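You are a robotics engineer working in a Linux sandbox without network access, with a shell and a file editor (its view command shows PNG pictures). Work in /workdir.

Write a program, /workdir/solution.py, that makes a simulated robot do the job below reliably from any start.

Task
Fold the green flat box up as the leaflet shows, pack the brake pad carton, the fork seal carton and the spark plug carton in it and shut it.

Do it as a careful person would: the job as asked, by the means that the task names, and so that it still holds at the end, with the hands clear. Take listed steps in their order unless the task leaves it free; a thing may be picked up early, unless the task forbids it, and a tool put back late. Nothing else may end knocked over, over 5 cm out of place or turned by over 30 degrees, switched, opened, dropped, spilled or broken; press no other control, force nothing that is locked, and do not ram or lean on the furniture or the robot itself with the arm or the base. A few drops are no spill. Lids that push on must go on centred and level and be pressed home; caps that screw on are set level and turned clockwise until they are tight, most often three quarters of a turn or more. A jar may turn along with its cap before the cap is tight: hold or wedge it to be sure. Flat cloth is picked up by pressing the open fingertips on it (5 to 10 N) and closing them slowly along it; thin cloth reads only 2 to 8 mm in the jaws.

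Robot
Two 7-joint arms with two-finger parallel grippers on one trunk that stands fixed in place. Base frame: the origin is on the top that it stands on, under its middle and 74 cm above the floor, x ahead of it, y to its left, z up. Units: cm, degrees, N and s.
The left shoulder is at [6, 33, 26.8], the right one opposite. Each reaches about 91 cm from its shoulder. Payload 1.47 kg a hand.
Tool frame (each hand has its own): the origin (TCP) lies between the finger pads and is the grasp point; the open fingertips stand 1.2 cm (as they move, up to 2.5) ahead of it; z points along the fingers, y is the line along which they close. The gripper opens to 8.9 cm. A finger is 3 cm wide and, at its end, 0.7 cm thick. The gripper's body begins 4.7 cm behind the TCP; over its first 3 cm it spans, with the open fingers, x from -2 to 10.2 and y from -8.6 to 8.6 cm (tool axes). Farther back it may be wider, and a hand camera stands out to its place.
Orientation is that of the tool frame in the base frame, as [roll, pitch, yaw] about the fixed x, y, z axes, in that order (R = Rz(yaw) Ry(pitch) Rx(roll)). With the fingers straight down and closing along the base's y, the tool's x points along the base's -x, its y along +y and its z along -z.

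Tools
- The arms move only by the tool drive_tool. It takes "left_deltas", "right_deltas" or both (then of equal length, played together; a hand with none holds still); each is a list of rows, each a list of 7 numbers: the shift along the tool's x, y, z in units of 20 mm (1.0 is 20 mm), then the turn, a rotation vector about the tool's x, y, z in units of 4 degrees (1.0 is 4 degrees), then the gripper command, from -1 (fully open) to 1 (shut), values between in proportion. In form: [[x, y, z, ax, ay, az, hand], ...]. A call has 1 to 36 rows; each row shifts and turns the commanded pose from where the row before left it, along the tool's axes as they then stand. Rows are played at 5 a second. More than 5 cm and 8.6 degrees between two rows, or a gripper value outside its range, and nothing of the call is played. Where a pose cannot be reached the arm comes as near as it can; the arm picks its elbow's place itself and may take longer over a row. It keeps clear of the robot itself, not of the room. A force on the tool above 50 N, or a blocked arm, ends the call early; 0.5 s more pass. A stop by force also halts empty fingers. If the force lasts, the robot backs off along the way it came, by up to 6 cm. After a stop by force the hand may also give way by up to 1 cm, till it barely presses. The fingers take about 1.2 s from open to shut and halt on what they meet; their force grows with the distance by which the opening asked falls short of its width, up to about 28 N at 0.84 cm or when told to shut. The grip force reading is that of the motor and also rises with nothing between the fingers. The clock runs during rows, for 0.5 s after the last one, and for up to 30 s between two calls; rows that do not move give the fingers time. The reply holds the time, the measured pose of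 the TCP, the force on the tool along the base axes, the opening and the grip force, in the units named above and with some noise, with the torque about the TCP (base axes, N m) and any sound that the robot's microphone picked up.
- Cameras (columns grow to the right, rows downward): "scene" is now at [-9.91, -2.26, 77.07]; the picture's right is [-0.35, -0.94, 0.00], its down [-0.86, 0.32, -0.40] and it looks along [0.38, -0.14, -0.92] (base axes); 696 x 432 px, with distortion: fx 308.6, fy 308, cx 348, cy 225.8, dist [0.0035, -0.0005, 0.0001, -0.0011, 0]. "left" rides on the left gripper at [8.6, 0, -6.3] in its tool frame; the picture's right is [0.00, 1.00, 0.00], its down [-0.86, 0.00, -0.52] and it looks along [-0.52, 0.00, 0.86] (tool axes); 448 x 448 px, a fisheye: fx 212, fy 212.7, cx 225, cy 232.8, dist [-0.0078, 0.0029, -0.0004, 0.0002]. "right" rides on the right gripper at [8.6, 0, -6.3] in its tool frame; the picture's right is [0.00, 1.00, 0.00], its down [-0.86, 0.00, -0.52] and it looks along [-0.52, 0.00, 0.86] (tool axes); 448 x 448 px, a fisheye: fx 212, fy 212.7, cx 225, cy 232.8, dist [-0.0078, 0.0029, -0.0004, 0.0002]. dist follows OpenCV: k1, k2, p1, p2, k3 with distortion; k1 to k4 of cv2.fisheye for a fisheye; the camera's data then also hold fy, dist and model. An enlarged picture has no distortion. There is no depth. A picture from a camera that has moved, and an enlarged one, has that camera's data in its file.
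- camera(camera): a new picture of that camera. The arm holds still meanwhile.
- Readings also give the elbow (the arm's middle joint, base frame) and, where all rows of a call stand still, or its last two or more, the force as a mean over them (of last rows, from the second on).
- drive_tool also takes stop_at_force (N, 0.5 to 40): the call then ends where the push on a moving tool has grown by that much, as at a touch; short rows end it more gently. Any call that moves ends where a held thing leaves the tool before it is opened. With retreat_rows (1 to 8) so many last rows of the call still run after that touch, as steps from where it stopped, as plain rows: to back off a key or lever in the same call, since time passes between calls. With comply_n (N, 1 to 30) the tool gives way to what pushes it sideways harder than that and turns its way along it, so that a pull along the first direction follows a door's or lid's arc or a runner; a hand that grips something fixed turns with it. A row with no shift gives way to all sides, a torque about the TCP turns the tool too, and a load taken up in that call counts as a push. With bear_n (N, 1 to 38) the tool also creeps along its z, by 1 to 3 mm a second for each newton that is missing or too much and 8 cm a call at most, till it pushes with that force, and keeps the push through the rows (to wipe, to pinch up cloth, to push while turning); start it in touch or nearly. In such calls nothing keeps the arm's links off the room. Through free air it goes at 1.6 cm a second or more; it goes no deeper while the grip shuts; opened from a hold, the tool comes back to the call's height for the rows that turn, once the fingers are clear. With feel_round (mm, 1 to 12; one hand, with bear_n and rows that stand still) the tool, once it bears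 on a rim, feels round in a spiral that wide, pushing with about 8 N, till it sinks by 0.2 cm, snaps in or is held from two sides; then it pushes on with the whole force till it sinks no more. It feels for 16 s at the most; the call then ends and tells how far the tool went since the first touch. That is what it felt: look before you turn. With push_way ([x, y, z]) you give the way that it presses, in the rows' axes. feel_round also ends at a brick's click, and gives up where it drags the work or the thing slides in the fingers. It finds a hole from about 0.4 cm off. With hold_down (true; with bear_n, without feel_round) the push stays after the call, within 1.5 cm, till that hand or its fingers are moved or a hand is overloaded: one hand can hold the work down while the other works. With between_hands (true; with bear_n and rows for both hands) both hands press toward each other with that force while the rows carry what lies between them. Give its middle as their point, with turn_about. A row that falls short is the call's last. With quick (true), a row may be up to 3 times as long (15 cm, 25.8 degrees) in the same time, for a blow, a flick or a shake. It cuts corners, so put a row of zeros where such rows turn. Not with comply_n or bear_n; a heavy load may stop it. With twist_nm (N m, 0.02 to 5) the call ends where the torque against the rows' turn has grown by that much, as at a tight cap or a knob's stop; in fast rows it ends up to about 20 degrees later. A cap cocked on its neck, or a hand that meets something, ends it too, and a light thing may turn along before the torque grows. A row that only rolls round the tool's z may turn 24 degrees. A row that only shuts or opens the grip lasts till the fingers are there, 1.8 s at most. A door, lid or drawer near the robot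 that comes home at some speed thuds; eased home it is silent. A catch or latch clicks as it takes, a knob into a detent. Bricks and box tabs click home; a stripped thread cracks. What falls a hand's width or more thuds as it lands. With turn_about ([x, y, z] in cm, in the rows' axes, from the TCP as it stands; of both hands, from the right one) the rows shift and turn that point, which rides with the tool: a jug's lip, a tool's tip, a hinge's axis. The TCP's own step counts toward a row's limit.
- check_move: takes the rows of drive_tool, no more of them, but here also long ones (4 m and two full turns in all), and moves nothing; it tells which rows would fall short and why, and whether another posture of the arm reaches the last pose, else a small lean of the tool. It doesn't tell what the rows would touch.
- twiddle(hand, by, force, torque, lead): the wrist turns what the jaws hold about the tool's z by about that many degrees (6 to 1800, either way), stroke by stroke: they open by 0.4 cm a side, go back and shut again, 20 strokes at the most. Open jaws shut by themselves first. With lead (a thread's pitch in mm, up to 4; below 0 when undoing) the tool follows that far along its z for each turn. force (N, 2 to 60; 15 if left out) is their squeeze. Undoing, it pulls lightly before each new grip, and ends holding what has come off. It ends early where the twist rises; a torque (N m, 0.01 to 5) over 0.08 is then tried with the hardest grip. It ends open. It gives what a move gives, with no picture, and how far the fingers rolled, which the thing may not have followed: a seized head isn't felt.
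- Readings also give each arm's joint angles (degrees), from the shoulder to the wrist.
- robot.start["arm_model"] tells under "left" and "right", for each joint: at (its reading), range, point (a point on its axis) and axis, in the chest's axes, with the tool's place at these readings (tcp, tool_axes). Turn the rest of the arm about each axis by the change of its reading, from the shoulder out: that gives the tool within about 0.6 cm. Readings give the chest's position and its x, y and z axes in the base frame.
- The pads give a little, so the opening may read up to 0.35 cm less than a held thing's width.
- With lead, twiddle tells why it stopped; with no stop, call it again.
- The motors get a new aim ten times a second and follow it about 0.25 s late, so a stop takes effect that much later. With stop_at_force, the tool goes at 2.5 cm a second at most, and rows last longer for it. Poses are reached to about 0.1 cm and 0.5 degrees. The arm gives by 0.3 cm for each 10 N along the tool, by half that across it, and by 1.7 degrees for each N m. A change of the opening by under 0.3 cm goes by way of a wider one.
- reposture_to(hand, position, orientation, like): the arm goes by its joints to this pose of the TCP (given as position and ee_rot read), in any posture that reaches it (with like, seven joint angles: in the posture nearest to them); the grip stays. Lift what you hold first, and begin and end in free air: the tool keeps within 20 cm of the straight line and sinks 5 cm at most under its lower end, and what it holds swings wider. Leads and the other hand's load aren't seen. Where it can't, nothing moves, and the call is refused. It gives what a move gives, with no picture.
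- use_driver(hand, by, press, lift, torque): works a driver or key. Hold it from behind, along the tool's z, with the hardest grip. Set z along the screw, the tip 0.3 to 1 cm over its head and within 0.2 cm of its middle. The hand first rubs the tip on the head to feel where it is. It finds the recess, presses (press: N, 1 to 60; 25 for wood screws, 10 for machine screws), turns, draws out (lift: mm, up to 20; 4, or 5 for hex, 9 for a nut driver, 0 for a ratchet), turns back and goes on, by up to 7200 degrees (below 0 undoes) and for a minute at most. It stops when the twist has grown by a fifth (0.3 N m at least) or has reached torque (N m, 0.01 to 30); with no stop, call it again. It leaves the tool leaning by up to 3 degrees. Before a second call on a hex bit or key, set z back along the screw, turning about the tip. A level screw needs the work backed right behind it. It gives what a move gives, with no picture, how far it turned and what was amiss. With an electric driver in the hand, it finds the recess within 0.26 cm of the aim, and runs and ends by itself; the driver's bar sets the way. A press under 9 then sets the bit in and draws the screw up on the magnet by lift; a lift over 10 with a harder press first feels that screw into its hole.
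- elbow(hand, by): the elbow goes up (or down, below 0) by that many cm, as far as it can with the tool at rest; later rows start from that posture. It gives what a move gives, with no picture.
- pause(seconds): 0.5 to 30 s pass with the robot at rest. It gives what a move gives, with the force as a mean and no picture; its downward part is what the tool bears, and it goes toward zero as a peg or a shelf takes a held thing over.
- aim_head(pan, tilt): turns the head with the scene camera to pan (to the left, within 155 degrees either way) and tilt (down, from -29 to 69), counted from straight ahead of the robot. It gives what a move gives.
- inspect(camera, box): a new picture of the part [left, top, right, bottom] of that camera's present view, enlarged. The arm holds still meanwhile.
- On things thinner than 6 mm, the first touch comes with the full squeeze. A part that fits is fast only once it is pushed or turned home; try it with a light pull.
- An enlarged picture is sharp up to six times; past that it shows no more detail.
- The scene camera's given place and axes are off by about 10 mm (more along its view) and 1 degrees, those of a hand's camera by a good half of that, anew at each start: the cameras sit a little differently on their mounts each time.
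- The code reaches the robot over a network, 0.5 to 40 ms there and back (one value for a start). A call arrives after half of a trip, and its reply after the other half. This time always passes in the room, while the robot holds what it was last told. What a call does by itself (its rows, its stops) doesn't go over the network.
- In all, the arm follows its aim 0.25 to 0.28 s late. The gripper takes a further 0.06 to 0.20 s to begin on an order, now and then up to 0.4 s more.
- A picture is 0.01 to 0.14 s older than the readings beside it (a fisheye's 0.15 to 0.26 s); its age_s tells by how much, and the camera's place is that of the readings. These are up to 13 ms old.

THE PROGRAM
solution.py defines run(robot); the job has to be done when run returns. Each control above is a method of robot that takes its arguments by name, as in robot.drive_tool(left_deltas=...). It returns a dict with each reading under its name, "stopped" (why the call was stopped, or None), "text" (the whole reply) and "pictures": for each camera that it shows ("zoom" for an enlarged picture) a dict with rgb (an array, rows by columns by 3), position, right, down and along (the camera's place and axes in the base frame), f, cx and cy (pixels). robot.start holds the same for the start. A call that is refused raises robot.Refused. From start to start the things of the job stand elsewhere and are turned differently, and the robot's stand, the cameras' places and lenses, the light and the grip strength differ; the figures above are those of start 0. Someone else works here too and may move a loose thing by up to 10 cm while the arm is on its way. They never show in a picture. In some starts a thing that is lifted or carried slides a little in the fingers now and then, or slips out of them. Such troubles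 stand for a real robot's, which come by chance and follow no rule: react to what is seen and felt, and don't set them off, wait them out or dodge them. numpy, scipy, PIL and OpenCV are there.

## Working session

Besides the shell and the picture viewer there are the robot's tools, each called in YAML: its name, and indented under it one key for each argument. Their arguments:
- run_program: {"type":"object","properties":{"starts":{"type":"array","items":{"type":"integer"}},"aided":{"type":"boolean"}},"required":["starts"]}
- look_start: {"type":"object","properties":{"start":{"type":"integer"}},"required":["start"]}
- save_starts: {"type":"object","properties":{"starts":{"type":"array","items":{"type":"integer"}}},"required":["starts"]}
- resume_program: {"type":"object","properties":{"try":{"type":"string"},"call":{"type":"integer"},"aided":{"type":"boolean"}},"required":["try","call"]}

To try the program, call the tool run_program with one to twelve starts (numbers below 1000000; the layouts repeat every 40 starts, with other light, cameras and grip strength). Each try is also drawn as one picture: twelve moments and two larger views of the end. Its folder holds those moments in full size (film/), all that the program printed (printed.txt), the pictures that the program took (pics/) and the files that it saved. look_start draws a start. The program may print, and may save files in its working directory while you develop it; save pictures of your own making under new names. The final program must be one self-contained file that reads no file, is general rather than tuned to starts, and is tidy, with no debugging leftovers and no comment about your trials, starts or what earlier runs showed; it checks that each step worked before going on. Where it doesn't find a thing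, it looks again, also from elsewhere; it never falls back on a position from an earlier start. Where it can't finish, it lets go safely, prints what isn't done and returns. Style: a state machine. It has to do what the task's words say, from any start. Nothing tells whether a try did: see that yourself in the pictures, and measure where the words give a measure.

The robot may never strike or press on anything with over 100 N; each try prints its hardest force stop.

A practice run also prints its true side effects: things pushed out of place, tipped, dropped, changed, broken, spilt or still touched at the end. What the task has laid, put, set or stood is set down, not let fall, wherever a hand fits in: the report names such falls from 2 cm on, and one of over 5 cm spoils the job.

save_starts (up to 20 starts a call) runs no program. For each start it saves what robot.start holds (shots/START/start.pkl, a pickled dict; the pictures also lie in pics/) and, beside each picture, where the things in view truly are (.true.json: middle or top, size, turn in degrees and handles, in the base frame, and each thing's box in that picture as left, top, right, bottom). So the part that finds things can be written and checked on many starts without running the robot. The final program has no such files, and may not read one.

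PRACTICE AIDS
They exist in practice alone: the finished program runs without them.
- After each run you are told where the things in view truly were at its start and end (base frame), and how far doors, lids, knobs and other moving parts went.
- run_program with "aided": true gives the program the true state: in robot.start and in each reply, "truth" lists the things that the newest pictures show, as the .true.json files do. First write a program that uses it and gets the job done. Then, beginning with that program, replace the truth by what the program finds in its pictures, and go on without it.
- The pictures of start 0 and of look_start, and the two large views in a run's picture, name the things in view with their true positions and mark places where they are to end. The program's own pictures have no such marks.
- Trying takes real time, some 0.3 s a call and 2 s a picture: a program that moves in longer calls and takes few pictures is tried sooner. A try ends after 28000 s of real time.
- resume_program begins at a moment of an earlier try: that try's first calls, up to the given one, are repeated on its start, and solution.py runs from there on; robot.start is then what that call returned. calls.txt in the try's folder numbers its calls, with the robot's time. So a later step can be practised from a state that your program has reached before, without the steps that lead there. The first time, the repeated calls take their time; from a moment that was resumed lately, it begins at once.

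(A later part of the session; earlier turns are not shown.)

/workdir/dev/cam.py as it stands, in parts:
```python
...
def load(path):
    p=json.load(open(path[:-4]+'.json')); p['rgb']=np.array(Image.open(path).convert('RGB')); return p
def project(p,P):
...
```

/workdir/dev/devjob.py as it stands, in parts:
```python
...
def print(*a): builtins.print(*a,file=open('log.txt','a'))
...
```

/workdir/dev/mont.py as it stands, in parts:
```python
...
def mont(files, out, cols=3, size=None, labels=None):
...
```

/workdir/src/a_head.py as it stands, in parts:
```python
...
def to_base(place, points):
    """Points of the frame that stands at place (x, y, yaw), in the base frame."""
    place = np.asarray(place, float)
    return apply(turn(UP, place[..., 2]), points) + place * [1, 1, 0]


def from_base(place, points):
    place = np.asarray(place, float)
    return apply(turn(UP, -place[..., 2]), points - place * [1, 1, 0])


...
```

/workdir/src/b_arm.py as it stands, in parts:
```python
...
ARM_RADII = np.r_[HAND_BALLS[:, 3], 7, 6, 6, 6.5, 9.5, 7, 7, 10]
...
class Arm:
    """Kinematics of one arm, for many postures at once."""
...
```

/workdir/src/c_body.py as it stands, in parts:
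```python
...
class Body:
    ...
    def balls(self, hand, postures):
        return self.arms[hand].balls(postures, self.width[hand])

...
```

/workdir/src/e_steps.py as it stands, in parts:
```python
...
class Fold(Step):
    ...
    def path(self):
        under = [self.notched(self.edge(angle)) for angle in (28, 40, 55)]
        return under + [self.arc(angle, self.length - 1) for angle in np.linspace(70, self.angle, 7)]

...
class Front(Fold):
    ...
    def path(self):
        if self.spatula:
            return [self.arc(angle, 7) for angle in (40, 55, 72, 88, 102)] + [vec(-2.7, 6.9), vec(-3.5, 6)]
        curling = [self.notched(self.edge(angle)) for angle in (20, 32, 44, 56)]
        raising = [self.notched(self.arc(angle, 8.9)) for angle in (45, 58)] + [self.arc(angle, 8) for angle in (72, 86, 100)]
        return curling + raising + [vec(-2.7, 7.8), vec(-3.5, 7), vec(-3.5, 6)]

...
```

run_program:
  starts: [8,48,88,128,33,73,113,153]
  aided: true

```text
start 8: the program ran to its end; ended at 60 s after 42 calls; force stops 0; side effects: order pads was dropped, not set down; brake pad carton was let fall 7 cm into its place; picture: runs/057_start8/film.png
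truly, at the start (base frame, cm): green flat box middle [45.3, -57.2, 0.2], turned -42.0 degrees; brake pad carton middle [38.1, -23.2, 1.1], turned 88.0 degrees; green flat box inside top [45.4, -57.1, 0.3], turned -42.0 degrees; fork seal carton middle [49.4, -25.4, 1.0], turned -25.0 degrees; spark plug carton middle [31.3, -40.5, 1.2], turned 74.0 degrees; green flat box inner wall middle [34.6, -69.1, 0.2], turned to 0.0 degrees (shut 90.0, open 0.0); green flat box left front ear middle [29.2, -57.1, 0.2], turned to -0.0 degrees (shut 90.0, open 0.0); green flat box wall top middle [36.4, -67.1, 0.2], turned to -0.0 degrees (shut 90.0, open 0.0); green flat box front wall middle [38.2, -65.1, 0.2], turned to -0.0 degrees (shut 90.0, open 0.0); box leaflet middle [75.3, -17.6, 13.3], turned -45.0 degrees; green flat box left lid wing middle [51.1, -34.3, 0.2], turned to 0.0 degrees (shut 90.0, open 0.0); green flat box left side middle [36.3, -49.1, 0.2], turned to 0.0 degrees (shut 90.0, open 0.0); green flat box right front ear middle [47.0, -73.3, 0.2], turned to -0.0 degrees (shut 90.0, open 0.0); green flat box left back ear middle [43.4, -41.3, 0.2], turned to 0.0 degrees (shut 90.0, open 0.0); green flat box lid flap middle [65.6, -34.8, 0.2], turned to 0.0 degrees (shut 90.0, open 0.0)
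truly, at the end (base frame, cm): green flat box middle [45.3, -57.2, 0.2], turned -42.0 degrees; brake pad carton middle [49.0, 11.8, 1.1], turned 87.0 degrees; green flat box inside top [45.4, -57.1, 0.3], turned -42.0 degrees; fork seal carton middle [33.2, 23.9, 1.0], turned -25.0 degrees; spark plug carton middle [15.1, 8.9, 1.2], turned 164.0 degrees; box leaflet middle [75.3, -17.6, 13.3], turned -45.0 degrees
truly, parts that move: green flat box inner wall turns from 90 (shut) to 0 (open) degrees: 0 at the start, 0 to 0 on the way, 0 at the end; green flat box left front ear turns from 90 (shut) to 0 (open) degrees: -0 at the start, -0 to -0 on the way, -0 at the end; green flat box wall top turns from 90 (shut) to 0 (open) degrees: -0 at the start, -0 to -0 on the way, -0 at the end; green flat box front wall turns from 90 (shut) to 0 (open) degrees: -0 at the start, -0 to -0 on the way, -0 at the end; green flat box left lid wing turns from 90 (shut) to 0 (open) degrees: 0 at the start, 0 to 0 on the way, 0 at the end; green flat box left side turns from 90 (shut) to 0 (open) degrees: 0 at the start, 0 to 0 on the way, 0 at the end; green flat box right front ear turns from 90 (shut) to 0 (open) degrees: -0 at the start, -0 to -0 on the way, -0 at the end; green flat box left back ear turns from 90 (shut) to 0 (open) degrees: 0 at the start, 0 to 0 on the way, 0 at the end

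start 48: the program crashed; ended at 59 s after 43 calls; force stops 1, the hardest at 50 N; side effects: order pads is still touched; picture: runs/057_start48/film.png
truly, at the start (base frame, cm): green flat box middle [45.3, -57.2, 0.2], turned -42.0 degrees; brake pad carton middle [38.1, -23.2, 1.1], turned 88.0 degrees; green flat box inside top [45.4, -57.1, 0.3], turned -42.0 degrees; fork seal carton middle [49.4, -25.4, 1.0], turned -25.0 degrees; spark plug carton middle [31.3, -40.5, 1.2], turned 74.0 degrees; green flat box left back ear middle [43.4, -41.3, 0.2], turned to 0.0 degrees (shut 90.0, open 0.0); green flat box left side middle [36.4, -49.1, 0.2], turned to 0.0 degrees (shut 90.0, open 0.0); green flat box left lid wing middle [51.1, -34.3, 0.2], turned to 0.0 degrees (shut 90.0, open 0.0); green flat box back wall middle [52.4, -49.4, 0.2], turned to -0.0 degrees (shut 90.0, open 0.0); green flat box left front ear middle [29.2, -57.1, 0.2], turned to -0.0 degrees (shut 90.0, open 0.0); green flat box lid middle [59.1, -41.9, 0.2], turned to 0.0 degrees (shut 90.0, open 0.0); green flat box front wall middle [38.2, -65.1, 0.2], turned to -0.0 degrees (shut 90.0, open 0.0); green flat box wall top middle [36.4, -67.1, 0.2], turned to -0.0 degrees (shut 90.0, open 0.0); green flat box lid flap middle [65.6, -34.8, 0.2], turned to 0.0 degrees (shut 90.0, open 0.0); box leaflet middle [75.3, -17.6, 13.3], turned -45.0 degrees; green flat box inner wall middle [34.6, -69.1, 0.2], turned to 0.0 degrees (shut 90.0, open 0.0)
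truly, at the end (base frame, cm): green flat box middle [45.3, -57.2, 0.2], turned -42.0 degrees; brake pad carton middle [49.3, 11.8, 13.5], turned 88.0 degrees; green flat box inside top [45.4, -57.1, 0.3], turned -42.0 degrees; fork seal carton middle [33.2, 23.9, 1.0], turned -23.0 degrees; spark plug carton middle [15.0, 9.2, 1.2], turned 164.0 degrees; box leaflet middle [75.3, -17.6, 13.3], turned -45.0 degrees
truly, parts that move: green flat box left back ear turns from 90 (shut) to 0 (open) degrees: 0 at the start, 0 to 0 on the way, 0 at the end; green flat box left side turns from 90 (shut) to 0 (open) degrees: 0 at the start, 0 to 0 on the way, 0 at the end; green flat box left lid wing turns from 90 (shut) to 0 (open) degrees: 0 at the start, 0 to 0 on the way, 0 at the end; green flat box back wall turns from 90 (shut) to 0 (open) degrees: -0 at the start, -0 to -0 on the way, -0 at the end; green flat box left front ear turns from 90 (shut) to 0 (open) degrees: -0 at the start, -0 to -0 on the way, -0 at the end; green flat box lid turns from 90 (shut) to 0 (open) degrees: 0 at the start, 0 to 0 on the way, 0 at the end; green flat box front wall turns from 90 (shut) to 0 (open) degrees: -0 at the start, -0 to -0 on the way, -0 at the end; green flat box wall top turns from 90 (shut) to 0 (open) degrees: -0 at the start, -0 to -0 on the way, -0 at the end
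loop

start 88: the program ran to its end; ended at 62 s after 42 calls; force stops 1, the hardest at 50 N; side effects: order pads was dropped, not set down; brake pad carton was let fall 8 cm into its place; picture: runs/057_start88/film.png
truly, at the start (base frame, cm): green flat box middle [45.3, -57.2, 0.2], turned -42.0 degrees; brake pad carton middle [38.1, -23.2, 1.1], turned 88.0 degrees; green flat box inside top [45.4, -57.1, 0.3], turned -42.0 degrees; fork seal carton middle [49.4, -25.4, 1.0], turned -25.0 degrees; spark plug carton middle [31.3, -40.5, 1.2], turned 74.0 degrees; green flat box inner wall middle [34.6, -69.1, 0.2], turned to 0.0 degrees (shut 90.0, open 0.0); green flat box left front ear middle [29.2, -57.1, 0.2], turned to -0.0 degrees (shut 90.0, open 0.0); green flat box wall top middle [36.4, -67.1, 0.2], turned to -0.0 degrees (shut 90.0, open 0.0); green flat box front wall middle [38.2, -65.1, 0.2], turned to -0.0 degrees (shut 90.0, open 0.0); green flat box left side middle [36.3, -49.1, 0.2], turned to 0.0 degrees (shut 90.0, open 0.0); green flat box right front ear middle [47.0, -73.3, 0.2], turned to -0.0 degrees (shut 90.0, open 0.0); green flat box right side middle [54.3, -65.3, 0.2], turned to 0.0 degrees (shut 90.0, open 0.0); box leaflet middle [75.3, -17.6, 13.3], turned -45.0 degrees
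truly, at the end (base frame, cm): green flat box middle [45.3, -57.2, 0.2], turned -42.0 degrees; brake pad carton middle [49.0, 11.7, 1.1], turned 88.0 degrees; green flat box inside top [45.4, -57.1, 0.3], turned -42.0 degrees; fork seal carton middle [33.0, 24.1, 1.0], turned -25.0 degrees; spark plug carton middle [15.0, 9.0, 1.2], turned 164.0 degrees; box leaflet middle [75.3, -17.6, 13.3], turned -45.0 degrees
truly, parts that move: green flat box inner wall turns from 90 (shut) to 0 (open) degrees: 0 at the start, 0 to 0 on the way, 0 at the end; green flat box left front ear turns from 90 (shut) to 0 (open) degrees: -0 at the start, -0 to -0 on the way, -0 at the end; green flat box wall top turns from 90 (shut) to 0 (open) degrees: -0 at the start, -0 to -0 on the way, -0 at the end; green flat box front wall turns from 90 (shut) to 0 (open) degrees: -0 at the start, -0 to -0 on the way, -0 at the end; green flat box left side turns from 90 (shut) to 0 (open) degrees: 0 at the start, 0 to 0 on the way, 0 at the end; green flat box right front ear turns from 90 (shut) to 0 (open) degrees: -0 at the start, -0 to -0 on the way, -0 at the end; green flat box right side turns from 90 (shut) to 0 (open) degrees: 0 at the start, 0 to 0 on the way, 0 at the end; green flat box left lid wing turns from 90 (shut) to 0 (open) degrees: 0 at the start, 0 to 0 on the way, 0 at the end

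start 128: the program crashed; ended at 60 s after 45 calls; force stops 0; side effects: order pads is still touched; picture: runs/057_start128/film.png
truly, at the start (base frame, cm): green flat box middle [45.3, -57.2, 0.2], turned -42.0 degrees; brake pad carton middle [38.1, -23.2, 1.1], turned 88.0 degrees; green flat box inside top [45.4, -57.1, 0.3], turned -42.0 degrees; fork seal carton middle [49.4, -25.4, 1.0], turned -25.0 degrees; spark plug carton middle [31.3, -40.5, 1.2], turned 74.0 degrees; green flat box left side middle [36.3, -49.1, 0.2], turned to 0.0 degrees (shut 90.0, open 0.0); green flat box left back ear middle [43.4, -41.3, 0.2], turned to 0.0 degrees (shut 90.0, open 0.0); green flat box back wall middle [52.4, -49.4, 0.2], turned to -0.0 degrees (shut 90.0, open 0.0); green flat box left front ear middle [29.2, -57.1, 0.2], turned to -0.0 degrees (shut 90.0, open 0.0); green flat box front wall middle [38.2, -65.1, 0.2], turned to -0.0 degrees (shut 90.0, open 0.0); green flat box left lid wing middle [51.1, -34.3, 0.2], turned to 0.0 degrees (shut 90.0, open 0.0); green flat box wall top middle [36.4, -67.1, 0.2], turned to -0.0 degrees (shut 90.0, open 0.0); green flat box lid middle [59.1, -41.9, 0.2], turned to 0.0 degrees (shut 90.0, open 0.0); green flat box inner wall middle [34.6, -69.1, 0.2], turned to 0.0 degrees (shut 90.0, open 0.0); green flat box right side middle [54.3, -65.3, 0.2], turned to 0.0 degrees (shut 90.0, open 0.0); green flat box right back ear middle [61.3, -57.5, 0.2], turned to 0.0 degrees (shut 90.0, open 0.0)
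truly, at the end (base frame, cm): green flat box middle [45.3, -57.2, 0.2], turned -42.0 degrees; brake pad carton middle [48.2, 12.6, 12.7], turned 86.0 degrees; green flat box inside top [45.4, -57.1, 0.3], turned -42.0 degrees; fork seal carton middle [32.7, 24.0, 1.0], turned -25.0 degrees; spark plug carton middle [15.1, 9.1, 1.2], turned 164.0 degrees; box leaflet middle [75.3, -17.6, 13.3], turned -45.0 degrees
truly, parts that move: green flat box left side turns from 90 (shut) to 0 (open) degrees: 0 at the start, 0 to 0 on the way, 0 at the end; green flat box left back ear turns from 90 (shut) to 0 (open) degrees: 0 at the start, 0 to 0 on the way, 0 at the end; green flat box back wall turns from 90 (shut) to 0 (open) degrees: -0 at the start, -0 to -0 on the way, -0 at the end; green flat box left front ear turns from 90 (shut) to 0 (open) degrees: -0 at the start, -0 to -0 on the way, -0 at the end; green flat box front wall turns from 90 (shut) to 0 (open) degrees: -0 at the start, -0 to -0 on the way, -0 at the end; green flat box left lid wing turns from 90 (shut) to 0 (open) degrees: 0 at the start, 0 to 0 on the way, 0 at the end; green flat box wall top turns from 90 (shut) to 0 (open) degrees: -0 at the start, -0 to -0 on the way, -0 at the end; green flat box lid turns from 90 (shut) to 0 (open) degrees: 0 at the start, 0 to 0 on the way, 0 at the end
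loop

start 33: the program ran to its end; ended at 327 s after 232 calls; force stops 0; side effects: none; picture: runs/057_start33/film.png
truly, at the start (base frame, cm): green flat box middle [48.3, -64.9, 0.2], turned -75.0 degrees; brake pad carton middle [49.5, -15.5, 1.1], turned -108.0 degrees; green flat box inside top [48.5, -64.8, 0.3], turned -75.0 degrees; fork seal carton middle [36.7, -31.5, 1.0], turned 80.0 degrees; spark plug carton middle [36.5, -46.3, 1.2], turned 159.0 degrees; green flat box inner wall middle [32.9, -69.2, 0.2], turned to -0.0 degrees (shut 90.0, open 0.0); green flat box wall top middle [35.5, -68.4, 0.2], turned to -0.0 degrees (shut 90.0, open 0.0); green flat box front wall middle [38.1, -67.7, 0.2], turned to -0.0 degrees (shut 90.0, open 0.0); green flat box left front ear middle [34.7, -56.1, 0.2], turned to -0.0 degrees (shut 90.0, open 0.0); green flat box right front ear middle [41.2, -79.4, 0.2], turned to -0.0 degrees (shut 90.0, open 0.0); green flat box left side middle [45.1, -53.3, 0.2], turned to 0.0 degrees (shut 90.0, open 0.0); green flat box right side middle [51.5, -76.5, 0.2], turned to 0.0 degrees (shut 90.0, open 0.0)
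truly, at the end (base frame, cm): green flat box middle [36.0, -17.8, 0.2], turned -135.0 degrees; brake pad carton middle [33.1, 27.3, 1.1], turned 72.0 degrees; green flat box inside top [36.1, -17.9, 0.3], turned -135.0 degrees; fork seal carton middle [35.9, 12.1, 1.0], turned 80.0 degrees; spark plug carton middle [18.0, 9.1, 1.2], turned 159.0 degrees; green flat box left front ear middle [35.3, -6.9, 3.1], turned to 82.5 degrees (shut 90.0, open 0.0); green flat box right back ear middle [36.8, -28.8, 2.8], turned to 80.5 degrees (shut 90.0, open 0.0); green flat box right side middle [29.1, -24.8, 2.6], turned to 84.5 degrees (shut 90.0, open 0.0); green flat box front wall middle [28.5, -10.4, 0.2], turned to 0.1 degrees (shut 90.0, open 0.0); green flat box right front ear middle [25.2, -16.9, 2.8], turned to 80.5 degrees (shut 90.0, open 0.0); green flat box left side middle [43.1, -10.6, 2.5], turned to 78.9 degrees (shut 90.0, open 0.0); green flat box wall top middle [26.6, -8.4, 0.2], turned to 0.1 degrees (shut 90.0, open 0.0); green flat box back wall middle [43.5, -25.3, 0.2], turned to 0.0 degrees (shut 90.0, open 0.0); green flat box inner wall middle [24.7, -6.5, 0.2], turned to 0.1 degrees (shut 90.0, open 0.0); green flat box left back ear middle [50.6, -18.0, 2.5], turned to -0.6 degrees (shut 90.0, open 0.0); green flat box lid middle [50.7, -32.3, 0.2], turned to -0.0 degrees (shut 90.0, open 0.0)
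truly, parts that move: green flat box inner wall turns from 90 (shut) to 0 (open) degrees: -0 at the start, -0 to 0.1 on the way, 0.1 at the end; green flat box wall top turns from 90 (shut) to 0 (open) degrees: -0 at the start, -0 to 0.1 on the way, 0.1 at the end; green flat box front wall turns from 90 (shut) to 0 (open) degrees: -0 at the start, -0 to 0.2 on the way, 0.1 at the end; green flat box left front ear turns from 90 (shut) to 0 (open) degrees: -0 at the start, -10.3 to 143.9 on the way, 82.5 at the end; green flat box right front ear turns from 90 (shut) to 0 (open) degrees: -0 at the start, -45.7 to 141.4 on the way, 80.5 at the end; green flat box left side turns from 90 (shut) to 0 (open) degrees: 0 at the start, 0 to 139.5 on the way, 78.9 at the end; green flat box right side turns from 90 (shut) to 0 (open) degrees: 0 at the start, 0 to 151.2 on the way, 84.5 at the end; green flat box left back ear turns from 90 (shut) to 0 (open) degrees: 0 at the start, -10.3 to 0.2 on the way, -0.6 at the end

start 73: the program ran to its end; ended at 236 s after 190 calls; force stops 2, the hardest at 50 N; side effects: none; picture: runs/057_start73/film.png
truly, at the start (base frame, cm): green flat box middle [48.3, -64.9, 0.2], turned -75.0 degrees; brake pad carton middle [49.5, -15.5, 1.1], turned -108.0 degrees; green flat box inside top [48.5, -64.8, 0.3], turned -75.0 degrees; fork seal carton middle [36.7, -31.5, 1.0], turned 80.0 degrees; spark plug carton middle [36.5, -46.3, 1.2], turned 159.0 degrees; green flat box left front ear middle [34.7, -56.1, 0.2], turned to -0.0 degrees (shut 90.0, open 0.0); green flat box left side middle [45.1, -53.3, 0.2], turned to 0.0 degrees (shut 90.0, open 0.0); green flat box front wall middle [38.1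, -67.7, 0.2], turned to -0.0 degrees (shut 90.0, open 0.0); green flat box wall top middle [35.5, -68.4, 0.2], turned to -0.0 degrees (shut 90.0, open 0.0); green flat box inner wall middle [32.9, -69.2, 0.2], turned to -0.0 degrees (shut 90.0, open 0.0); green flat box left back ear middle [55.2, -50.5, 0.2], turned to 0.0 degrees (shut 90.0, open 0.0); green flat box back wall middle [58.5, -62.1, 0.2], turned to -0.0 degrees (shut 90.0, open 0.0); green flat box right front ear middle [41.2, -79.4, 0.2], turned to -0.0 degrees (shut 90.0, open 0.0); green flat box right side middle [51.5, -76.5, 0.2], turned to 0.0 degrees (shut 90.0, open 0.0); green flat box left lid wing middle [65.5, -48.6, 0.2], turned to 0.0 degrees (shut 90.0, open 0.0); green flat box lid middle [68.2, -59.4, 0.2], turned to 0.0 degrees (shut 90.0, open 0.0)
truly, at the end (base frame, cm): green flat box middle [37.4, -44.0, 0.2], turned -77.0 degrees; brake pad carton middle [33.0, 27.1, 1.1], turned 72.0 degrees; green flat box inside top [37.6, -44.0, 0.3], turned -77.0 degrees; fork seal carton middle [36.0, 12.0, 1.0], turned 80.0 degrees; spark plug carton middle [17.8, 9.1, 1.2], turned 159.0 degrees; green flat box left side middle [35.2, -34.5, 2.6], turned to 85.8 degrees (shut 90.0, open 0.0); green flat box left back ear middle [45.2, -31.5, 2.5], turned to -12.0 degrees (shut 90.0, open 0.0); green flat box right side middle [40.2, -55.8, 0.2], turned to 0.4 degrees (shut 90.0, open 0.0); green flat box left front ear middle [24.6, -36.4, 2.5], turned to -12.0 degrees (shut 90.0, open 0.0); green flat box front wall middle [27.2, -46.5, 0.2], turned to 0.1 degrees (shut 90.0, open 0.0); green flat box back wall middle [47.7, -41.6, 0.2], turned to -0.0 degrees (shut 90.0, open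 0.0); green flat box wall top middle [24.5, -47.1, 0.2], turned to -0.0 degrees (shut 90.0, open 0.0); green flat box right back ear middle [50.5, -53.3, 0.2], turned to 0.4 degrees (shut 90.0, open 0.0); green flat box right front ear middle [29.8, -58.3, 0.2], turned to 0.4 degrees (shut 90.0, open 0.0); green flat box inner wall middle [21.9, -47.8, 0.2], turned to 0.0 degrees (shut 90.0, open 0.0); green flat box lid middle [57.5, -39.3, 0.2], turned to 0.0 degrees (shut 90.0, open 0.0)
truly, parts that move: green flat box left front ear turns from 90 (shut) to 0 (open) degrees: -0 at the start, -28.1 to 0.3 on the way, -12 at the end; green flat box left side turns from 90 (shut) to 0 (open) degrees: 0 at the start, 0 to 146.6 on the way, 85.8 at the end; green flat box front wall turns from 90 (shut) to 0 (open) degrees: -0 at the start, -0 to 0.4 on the way, 0.1 at the end; green flat box wall top turns from 90 (shut) to 0 (open) degrees: -0 at the start, -0 to -0 on the way, -0 at the end; green flat box inner wall turns from 90 (shut) to 0 (open) degrees: -0 at the start, -0 to -0 on the way, 0 at the end; green flat box left back ear turns from 90 (shut) to 0 (open) degrees: 0 at the start, -28.1 to 0.3 on the way, -12 at the end; green flat box back wall turns from 90 (shut) to 0 (open) degrees: -0 at the start, -0 to 0.1 on the way, -0 at the end; green flat box right front ear turns from 90 (shut) to 0 (open) degrees: -0 at the start, -0 to 0.4 on the way, 0.4 at the end

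start 113: the program crashed; ended at 47 s after 38 calls; force stops 2, the hardest at 50 N; side effects: none; picture: runs/057_start113/film.png
truly, at the start (base frame, cm): green flat box middle [48.3, -64.9, 0.2], turned -75.0 degrees; brake pad carton middle [49.5, -15.5, 1.1], turned -108.0 degrees; green flat box inside top [48.5, -64.8, 0.3], turned -75.0 degrees; fork seal carton middle [36.7, -31.5, 1.0], turned 80.0 degrees; spark plug carton middle [36.5, -46.3, 1.2], turned 159.0 degrees; green flat box left side middle [45.1, -53.3, 0.2], turned to 0.0 degrees (shut 90.0, open 0.0); green flat box left front ear middle [34.7, -56.1, 0.2], turned to -0.0 degrees (shut 90.0, open 0.0); green flat box left back ear middle [55.2, -50.5, 0.2], turned to 0.0 degrees (shut 90.0, open 0.0); green flat box front wall middle [38.1, -67.7, 0.2], turned to -0.0 degrees (shut 90.0, open 0.0); green flat box back wall middle [58.5, -62.1, 0.2], turned to -0.0 degrees (shut 90.0, open 0.0); green flat box left lid wing middle [65.5, -48.6, 0.2], turned to 0.0 degrees (shut 90.0, open 0.0); green flat box wall top middle [35.5, -68.4, 0.2], turned to -0.0 degrees (shut 90.0, open 0.0); green flat box inner wall middle [32.9, -69.2, 0.2], turned to -0.0 degrees (shut 90.0, open 0.0); green flat box lid middle [68.2, -59.4, 0.2], turned to 0.0 degrees (shut 90.0, open 0.0); green flat box right side middle [51.5, -76.5, 0.2], turned to 0.0 degrees (shut 90.0, open 0.0); green flat box right front ear middle [41.2, -79.4, 0.2], turned to -0.0 degrees (shut 90.0, open 0.0)
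truly, at the end (base frame, cm): green flat box middle [48.3, -64.9, 0.2], turned -75.0 degrees; brake pad carton middle [49.5, -15.5, 1.1], turned -108.0 degrees; fork seal carton middle [36.1, 12.2, 1.0], turned 80.0 degrees; spark plug carton middle [18.0, 9.0, 1.2], turned 159.0 degrees
truly, parts that move: green flat box left side turns from 90 (shut) to 0 (open) degrees: 0 at the start, 0 to 0 on the way, 0 at the end; green flat box left front ear turns from 90 (shut) to 0 (open) degrees: -0 at the start, -0 to -0 on the way, -0 at the end; green flat box left back ear turns from 90 (shut) to 0 (open) degrees: 0 at the start, 0 to 0 on the way, 0 at the end; green flat box front wall turns from 90 (shut) to 0 (open) degrees: -0 at the start, -0 to -0 on the way, -0 at the end; green flat box back wall turns from 90 (shut) to 0 (open) degrees: -0 at the start, -0 to -0 on the way, -0 at the end; green flat box left lid wing turns from 90 (shut) to 0 (open) degrees: 0 at the start, 0 to 0 on the way, 0 at the end; green flat box wall top turns from 90 (shut) to 0 (open) degrees: -0 at the start, -0 to -0 on the way, -0 at the end; green flat box inner wall turns from 90 (shut) to 0 (open) degrees: -0 at the start, -0 to -0 on the way, -0 at the end
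loop

start 153: the program ran to its end; ended at 12 s after 18 calls; force stops 3, the hardest at 50 N; side effects: none; picture: runs/057_start153/film.png
truly, at the start (base frame, cm): green flat box middle [48.3, -64.9, 0.2], turned -75.0 degrees; brake pad carton middle [49.5, -15.5, 1.1], turned -108.0 degrees; green flat box inside top [48.5, -64.8, 0.3], turned -75.0 degrees; fork seal carton middle [36.7, -31.5, 1.0], turned 80.0 degrees; spark plug carton middle [36.5, -46.3, 1.2], turned 159.0 degrees; green flat box left front ear middle [34.7, -56.1, 0.2], turned to -0.0 degrees (shut 90.0, open 0.0); green flat box left side middle [45.1, -53.3, 0.2], turned to 0.0 degrees (shut 90.0, open 0.0); green flat box front wall middle [38.1, -67.7, 0.2], turned to -0.0 degrees (shut 90.0, open 0.0); green flat box wall top middle [35.5, -68.4, 0.2], turned to -0.0 degrees (shut 90.0, open 0.0); green flat box inner wall middle [32.9, -69.2, 0.2], turned to -0.0 degrees (shut 90.0, open 0.0); green flat box left back ear middle [55.2, -50.5, 0.2], turned to 0.0 degrees (shut 90.0, open 0.0); green flat box back wall middle [58.5, -62.1, 0.2], turned to -0.0 degrees (shut 90.0, open 0.0); green flat box left lid wing middle [65.5, -48.6, 0.2], turned to 0.0 degrees (shut 90.0, open 0.0); green flat box right front ear middle [41.2, -79.4, 0.2], turned to -0.0 degrees (shut 90.0, open 0.0); green flat box right side middle [51.5, -76.5, 0.2], turned to 0.0 degrees (shut 90.0, open 0.0)
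truly, at the end (base frame, cm): green flat box middle [48.3, -64.9, 0.2], turned -75.0 degrees; brake pad carton middle [49.5, -15.5, 1.1], turned -108.0 degrees; fork seal carton middle [36.7, -31.5, 1.0], turned 80.0 degrees; spark plug carton middle [36.5, -46.3, 1.2], turned 159.0 degrees; green flat box left side middle [45.1, -53.3, 0.2], turned to 0.0 degrees (shut 90.0, open 0.0); green flat box left front ear middle [34.7, -56.1, 0.2], turned to -0.0 degrees (shut 90.0, open 0.0); green flat box left back ear middle [55.2, -50.5, 0.2], turned to 0.0 degrees (shut 90.0, open 0.0); green flat box left lid wing middle [65.5, -48.6, 0.2], turned to 0.0 degrees (shut 90.0, open 0.0); green flat box front wall middle [38.1, -67.7, 0.2], turned to -0.0 degrees (shut 90.0, open 0.0); green flat box wall top middle [35.5, -68.4, 0.2], turned to -0.0 degrees (shut 90.0, open 0.0); green flat box back wall middle [58.5, -62.1, 0.2], turned to -0.0 degrees (shut 90.0, open 0.0); green flat box inner wall middle [32.9, -69.2, 0.2], turned to -0.0 degrees (shut 90.0, open 0.0); green flat box lid middle [68.2, -59.4, 0.2], turned to 0.0 degrees (shut 90.0, open 0.0)
truly, parts that move: green flat box left front ear turns from 90 (shut) to 0 (open) degrees: -0 at the start, -0 to -0 on the way, -0 at the end; green flat box left side turns from 90 (shut) to 0 (open) degrees: 0 at the start, 0 to 0 on the way, 0 at the end; green flat box front wall turns from 90 (shut) to 0 (open) degrees: -0 at the start, -0 to -0 on the way, -0 at the end; green flat box wall top turns from 90 (shut) to 0 (open) degrees: -0 at the start, -0 to -0 on the way, -0 at the end; green flat box inner wall turns from 90 (shut) to 0 (open) degrees: -0 at the start, -0 to -0 on the way, -0 at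 the end; green flat box left back ear turns from 90 (shut) to 0 (open) degrees: 0 at the start, 0 to 0 on the way, 0 at the end; green flat box back wall turns from 90 (shut) to 0 (open) degrees: -0 at the start, -0 to -0 on the way, -0 at the end; green flat box left lid wing turns from 90 (shut) to 0 (open) degrees: 0 at the start, 0 to 0 on the way, 0 at the end
```

```bash
cd /workdir; for i in 8 48 88 153 113; do echo "=== $i"; cut -c1-230 runs/057_start$i/log.txt | tail -n 14; done; echo; for i in 33 73; do echo "=== $i"; cut -c1-230 runs/057_start$i/log.txt | tail -n 22; done
```

```text
=== 8
t0 #0 == clear_way right side [ 45.3 -57.2 -42. ]
t23 #13 == clear_way right side [ 45.3 -57.2 -42. ]
t41 #25 == clear_way right side [ 45.3 -57.2 -42. ]
   STOP ft hand): the arm was blocked; the commanded pose is now the measured one
   TEXT the left forearm leant on something, up to 95 N
clear_way: the left arm was stopped on its way: stopped (left hand): the arm was blocked; the commanded pose is now the measured one
   TEXT the left forearm leant on something, up to 7 N
t56 #38 == clear_way right side [ 45.3 -57.2 -42. ]
   STOP row 5 (left hand): the arm was blocked (hand on something outside); the co
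   TEXT the left forearm leant on something, up to 21 N
clear_way: stopped in row 5 (left hand): the arm was blocked (hand on something outside); the commanded pose is now the measured one
   STOP row 1 (left hand): the arm was blocked; the commanded pose is now the meas
   TEXT the left forearm leant on something, up to 16 N
recover: stopped in row 1 (left hand): the arm was blocked; the commanded pose is now the measured one
=== 48
ticket 3
t0 #0 == clear_way right side [ 45.3 -57.2 -42. ]
t10 #5 == clear_way right side [ 45.3 -57.2 -42. ]
t27 #18 == clear_way right side [ 45.3 -57.2 -42. ]
t44 #30 == clear_way right side [ 45.3 -57.2 -42. ]
   STOP ft hand): the force on the tool passed its limit at 50 N (the readings are
   TEXT the left forearm leant on something, up to 38 N
clear_way: the left arm was stopped on its way: stopped (left hand): the force on the tool passed its limit at 50 N (the readings are from after the stop); the commanded pose is now the measured one
   TEXT the left forearm leant on something, up to 6 N
=== 88
t23 #13 == clear_way right side [ 45.3 -57.2 -42. ]
t42 #25 == clear_way right side [ 45.3 -57.2 -42. ]
   STOP ft hand): the force on the tool passed its limit at 50 N (the readings are
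   TEXT the left forearm leant on something, up to 51 N
clear_way: the left arm was stopped on its way: stopped (left hand): the force on the tool passed its limit at 50 N (the readings are from after the stop); the commanded pose is now the measured one
   TEXT the left forearm leant on something, up to 12 N
t58 #38 == clear_way right side [ 45.3 -57.2 -42. ]
   TEXT the left forearm leant on something, up to 15 N
   STOP row 5 (left hand): the arm was blocked; the commanded pose is now the meas
   TEXT the left forearm leant on something, up to 25 N
clear_way: stopped in row 5 (left hand): the arm was blocked; the commanded pose is now the measured one
   STOP row 1 (left hand): the arm was blocked; the commanded pose is now the meas
   TEXT the left forearm leant on something, up to 21 N
recover: stopped in row 1 (left hand): the arm was blocked; the commanded pose is now the measured one
=== 153
   STOP ft hand): the force on the tool passed its limit at 50 N (the readings are
clear_way: the left arm was stopped on its way: stopped (left hand): the force on the tool passed its limit at 50 N (the readings are from after the stop); the commanded pose is now the measured one
not done: left side
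not done: right side
not done: left front ear
not done: right front ear
not done: left back ear
not done: right back ear
not done: front wall
not done: left lid wing
not done: right lid wing
not done: lid flap
not done: cartons
not done: lid
=== 113
ticket 0
t0 #0 == clear_way left side [ 48.3 -64.9 -75. ]
   STOP ft hand): the force on the tool passed its limit at 50 N (the readings are
clear_way: the left arm was stopped on its way: stopped (left hand): the force on the tool passed its limit at 50 N (the readings are from after the stop); the commanded pose is now the measured one
t6 #6 == clear_way left side [ 48.3 -64.9 -75. ]
   STOP ft hand): the force on the tool passed its limit at 50 N (the readings are
clear_way: the left arm was stopped on its way: stopped (left hand): the force on the tool passed its limit at 50 N (the readings are from after the stop); the commanded pose is now the measured one
t9 #12 == clear_way left side [ 48.3 -64.9 -75. ]
t27 #25 == clear_way left side [ 48.3 -64.9 -75. ]

=== 33
 left t233 r tip[13.1 -0 8.7] F[1 -0 -0] H[-5 -0 12] | d[0.4 0.1] RBE=-20 RFE=-20 RS=88
t234 #169 == fold right front ear [ 37.5 -44.3 -76. ]
 held t249 r tip[6.5 -5.8 1.3] F[-1 0 0] H[0 -1 12] | d[0.4 0.1] RFE=141 RS=86
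 left t251 r tip[ 7.6 -10.9 8.9] F[0 0 0] H[-0 -0 12] | d[0.4 0.1] RFE=81
t252 #178 == fold right back ear [ 37.5 -44.3 -76. ]
 held t264 r tip[6.4 5.9 1.6] F[-0 1 -0] H[1 -0 11] | d[0.4 0.1] RBE=141
 left t266 r tip[7.7 10.8 9.2] F[0 -0 0] H[-0 1 12] | d[0.4 0.1] RBE=81
t268 #186 == slide left front ear [ 37.5 -44.3 -76. ]
t290 #198 == fold left front ear [  36.1  -17.8 -135. ]
 held t315 l tip[-6.3 -6 1.4] F[0 0 -0] H[0 0 11] | d[0 0] LFE=144 LS=80
 left t317 l tip[-7.8 -11.2 8.9] F[-0 -1 0] H[-1 1 10] | d[0 0] LFE=82
t318 #215 == fold left back ear [  36.1  -17.8 -135. ]
fold: the left arm may not move: it found no way there; nothing moved
t323 #221 == fold left back ear [  36.   -17.8 -135. ]
fold: the left arm may not move: it found no way there; nothing moved
not done: left back ear
not done: front wall
not done: left lid wing
not done: right lid wing
not done: lid flap
not done: cartons
not done: lid
=== 73
   STOP row 3 (left hand): the force on the tool passed its limit at 50 N (the rea
fold: stopped in row 3 (left hand): the force on the tool passed its limit at 50 N (the readings are from after the stop); the commanded pose is now the measured one
t178 #142 == fold left side [ 37.4 -44.  -76. ]
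 edge t200 l tip[-15.6 0.3 0.1] F[-11 -1 4] H[4 -0 14] w0.1 | d[0.1 0.1] 
 prised t206 l tip[-12.8 0.3 3.2] F[-4 -1 -1] H[5 -0 13] | d[0.2 0 ] LS=67
 set t209 l tip[-16.2 0.2 0.8] F[-0 -0 -1] H[4 -0 14] | d[0.2 0 ] LS=31
 felt 152 7.7 t217 l tip[-7.3 -0.2 2.3] F[-7 -1 5] H[6 -0 14] w0.1 | d[0.2 0 ] LBE=-10 LFE=-10 LS=140
 held t223 l tip[-6.9 -0.2 1.9] F[-9 -1 6] H[5 -0 13] | d[0.2 0 ] LBE=-28 LFE=-28 LS=147
 left t225 l tip[-13.2 -0 8.6] F[0 0 -1] H[4 -0 14] | d[0.2 0 ] LBE=-12 LFE=-12 LS=86
t226 #178 == fold right side [ 37.4 -44.  -76. ]
fold: the left arm may not move: it found no way there; nothing moved
not done: right side
not done: left front ear
not done: right front ear
not done: left back ear
not done: right back ear
not done: front wall
not done: left lid wing
not done: right lid wing
not done: lid flap
not done: cartons
not done: lid
```

```bash
cd /workdir; sed -n 26,42p runs/057_start8/calls.txt | cut -c1-260; echo; head -8 runs/057_start153/calls.txt | cut -c1-260; echo; tail -n 22 runs/057_start73/calls.txt | cut -c1-220; ls runs/057_start8/film; cat /tmp/f1.txt /tmp/f2.txt
```

```text
26 44.1 s reposture_to
27 47.0 s reposture_to
28 47.0 s camera
29 48.3 s drive_tool
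30 48.4 s camera
31 49.5 s drive_tool
32 52.0 s drive_tool
33 53.5 s drive_tool
34 55.3 s reposture_to
35 56.4 s pause
36 56.4 s camera
37 56.5 s camera
38 56.5 s camera
39 57.9 s reposture_to
40 57.9 s camera
41 59.4 s drive_tool
42 60.4 s drive_tool

1 2.5 s reposture_to
2 4.0 s reposture_to
3 5.0 s pause
4 5.1 s camera
5 5.1 s camera
6 5.1 s camera
7 6.3 s reposture_to
8 7.4 s reposture_to

166 205.6 s drive_tool
167 208.1 s drive_tool
168 209.4 s drive_tool
169 211.4 s drive_tool
170 213.1 s drive_tool
171 215.3 s drive_tool
172 216.8 s pause
173 217.7 s drive_tool
174 223.2 s pause
175 225.4 s drive_tool
176 226.4 s pause
177 226.4 s camera
178 226.4 s camera
179 227.8 s drive_tool
180 229.2 s drive_tool
181 232.2 s reposture_to
182 233.8 s reposture_to
183 234.7 s drive_tool
184 235.7 s pause
185 235.7 s camera
186 235.7 s camera
187 235.8 s camera
00_0s.png
01_7s.png
02_13s.png
03_19s.png
04_26s.png
05_31s.png
06_37s.png
07_44s.png
08_50s.png
09_55s.png
10_56s.png
11_60s.png
start 1 [ 52. -57. -24.] chart 170s: f[33. 24.] s[ 12. -15.] b[15.  9.] ->[ 36. -18. -24.]. LS. RS. LBE. ->[ 42. -27.  26.] LFE. RFE RBE. FW. RLW. ->[ 42. -21.   6.] LLW. LF C L. | done 12 robot 602s calls 270 cpu 201s []
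clear_way: no arm can take the fork seal carton where it has to go
start 11 [ 32. -32. -69.] chart 53s: b[33. 27.] LS. | done 1 robot 66s calls 27 cpu 61s []
clear_way: no arm can take the fork seal carton where it has to go
start 15 [32. 23. 68.] chart 93s: | done 0 robot 0s calls 0 cpu 94s []
slide: no arm can slide the box on
start 9 [26. 42. 58.] chart 200s: s[ 18. -15.] b[18.  3.] ->[39. 39. 58.] | done 0 robot 35s calls 23 cpu 205s []
plan: there is no place on the table where the arms can do all the steps
start 23 [ 29. -33. -34.] chart 64s: | done 0 robot 0s calls 0 cpu 65s []
clear_way: no arm can take the brake pad carton where it has to go
start 0 [ 26. -28. -58.] chart 64s: s[33. 27.] | done 0 robot 23s calls 14 cpu 69s []
start 25 [ 30. -31. -70.] chart 64s: f[21. 12.] s[33. 27.] ->[ 33. -33. -70.]. LS. ->[ 39. -33.  50.] ->[ 39. -33.  50.] ->[ 39. -33.  50.] RS. LFE. RBE. ->[ 33. -36. -20.] RFE. LBE. FW. LLW. RLW. ->[  36.  -18. -190.] LF. C L. | done 12 robot 656s calls 289 cpu 110s []
clear_way: no arm can take the fork seal carton where it has to go
start 16 [32. 18. 62.] chart 112s: | done 0 robot 0s calls 0 cpu 114s []
clear_way: no arm can take the fork seal carton where it has to go
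start 27 [24. 24. 66.] chart 95s: | done 0 robot 0s calls 0 cpu 96s []
clear_way: no arm can take the spark plug carton where it has to go
start 31 [30. 19. 92.] chart 96s: | done 0 robot 0s calls 0 cpu 97s []
clear_way: no arm can take the brake pad carton where it has to go
start 12 [64. 49.  6.] chart 144s: f[21. -9.] s[ 12. -18.] | done 0 robot 38s calls 21 cpu 148s []
```

View /workdir/runs/057_start8/film.png

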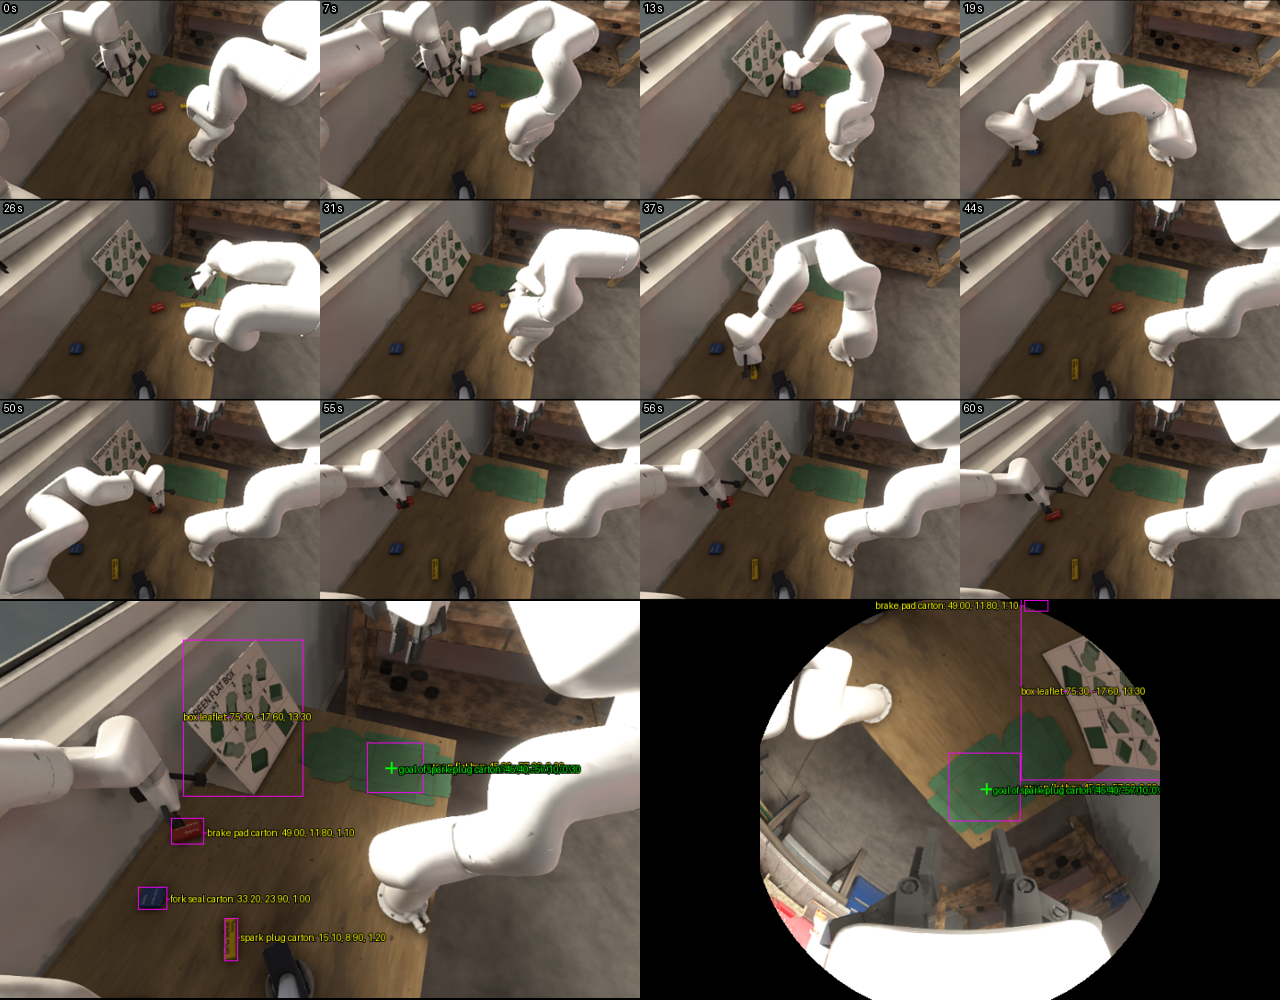

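```bash
cd /workdir; export OMP_NUM_THREADS=1; python - <<'E'
import pickle,glob,sys
sys.path.insert(0,'dev'); from mont import mont
from PIL import Image
exec(''.join(open(f'/workdir/src/{n}.py').read() for n in('a_head','b_arm')))
np.set_printoptions(precision=0,suppress=True,linewidth=200)
for run in ('057_start8','057_start48','057_start153','057_start113'):
  for f in sorted(glob.glob(f'runs/{run}/shot*.pkl')):
    d=pickle.load(open(f,'rb'))
    if 'scene' in d['pictures']:
        a=Arm(d['model'],'left'); q=np.array(d['reading']['left_joint angles']); b=a.balls(q,5)
        n=from_base([0,0,-45],b)
        print(run,f[-7:-4],q,'n+r',n[8:,1]+ARM_RADII[8:],'z',b[8:,2],'t',n[8:,0])
mont(['runs/057_start8/film/10_56s.png']+sorted(glob.glob('runs/057_start153/film/*'))[-3:],'view/a.png',2)
E
```

```text
057_start8 006 [ 30.   7.  -4. 122.   1.  51. -67.] n+r [41. 44. 48. 48. 49. 48. 44. 41. 39. 40. 35. 35. 38.] z [23. 24. 28. 34. 40. 40. 44. 48. 51. 55. 46. 36. 27.] t [ 32.  29.  26.  26.  26.  19.  12.   4.  -3. -11. -17. -18. -19.]
057_start48 008 [ 29.   7.  -3. 121.   0.  51. -66.] n+r [41. 44. 48. 48. 49. 48. 44. 42. 39. 40. 35. 35. 38.] z [23. 24. 28. 34. 40. 40. 44. 48. 51. 55. 46. 36. 27.] t [ 32.  29.  26.  26.  26.  19.  12.   4.  -3. -11. -17. -18. -19.]
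057_start153 000 [  17.  -19.    4.  129.   -2.   70. -135.] n+r [39. 43. 48. 48. 48. 46. 42. 38. 35. 35. 32. 33. 38.] z [35. 36. 40. 46. 52. 52. 53. 54. 55. 56. 45. 36. 27.] t [ 12.  14.  15.  15.  16.   9.   1.  -7. -15. -23. -25. -22. -19.]
057_start153 003 [  14.  -29.    4.  137.   -3.   71. -133.] n+r [39. 43. 48. 48. 48. 46. 41. 36. 33. 32. 30. 32. 38.] z [34. 36. 40. 46. 52. 52. 52. 53. 54. 55. 44. 35. 27.] t [  8.   9.  10.  10.  11.   4.  -4. -12. -19. -27. -27. -23. -19.]
057_start153 006 [  10.  -37.    4.  144.   -3.   73. -132.] n+r [39. 43. 48. 48. 48. 45. 39. 35. 31. 29. 28. 31. 38.] z [33. 35. 39. 45. 51. 51. 51. 52. 53. 53. 42. 35. 27.] t [  4.   5.   6.   6.   6.  -0.  -8. -15. -23. -30. -29. -24. -19.]
057_start113 000 [  11.  -33.    3.  135.   -2.   76. -130.] n+r [40. 44. 49. 49. 49. 46. 41. 36. 32. 30. 29. 32. 38.] z [38. 39. 43. 49. 55. 55. 55. 54. 54. 54. 43. 35. 27.] t [  7.   7.   8.   8.   8.   1.  -6. -14. -21. -29. -28. -23. -19.]
057_start113 003 [   7.  -40.    3.  140.   -3.   76. -130.] n+r [40. 44. 49. 48. 48. 45. 39. 34. 30. 28. 27. 31. 38.] z [37. 39. 43. 49. 55. 54. 54. 53. 53. 53. 42. 34. 27.] t [  4.   4.   4.   4.   4.  -2.  -9. -16. -24. -31. -29. -24. -19.]
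```

View /workdir/view/a.png

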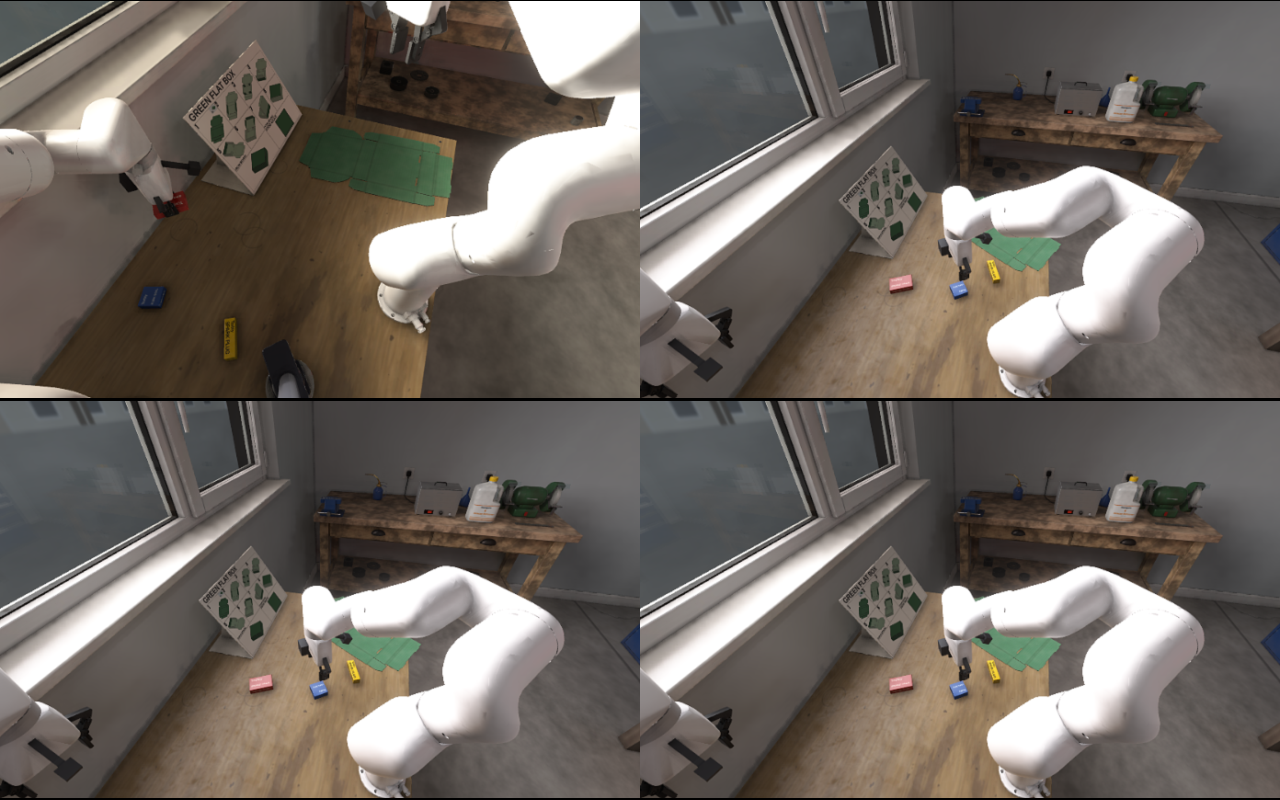

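```bash
cd /workdir; export OMP_NUM_THREADS=1; python - <<'E'
import pickle,glob,sys
sys.path.insert(0,'dev'); from mont import mont; from cam import *
from PIL import Image, ImageDraw
exec(''.join(open(f'/workdir/src/{n}.py').read() for n in('a_head',)))
ims=[]
for run,k in (('057_start153',0),('057_start153',1),('057_start8',6),('057_start8',7)):
    d=pickle.load(open(f'runs/{run}/shot{k:03d}.pkl','rb'))
    for name,p in d['pictures'].items():
        im=Image.fromarray(p['rgb']).resize((p['rgb'].shape[1]*2,p['rgb'].shape[0]*2),Image.LANCZOS); D=ImageDraw.Draw(im)
        for (n,z),c in (((55,0),'red'),((48,36),'yellow'),((48,40),'cyan'),((48,44),'magenta')):
            uv,ok=project(p,to_base([0,0,-45],np.array([(t,n,z) for t in np.arange(-40,140,4.)])))
            for u,v in uv[ok]*2+0.5: D.ellipse([u-1.5,v-1.5,u+1.5,v+1.5],fill=c)
        ims.append(im.crop((0,0,896,864)))
mont(ims,'view/a.png',2)
E
```

```text
(no output)
```

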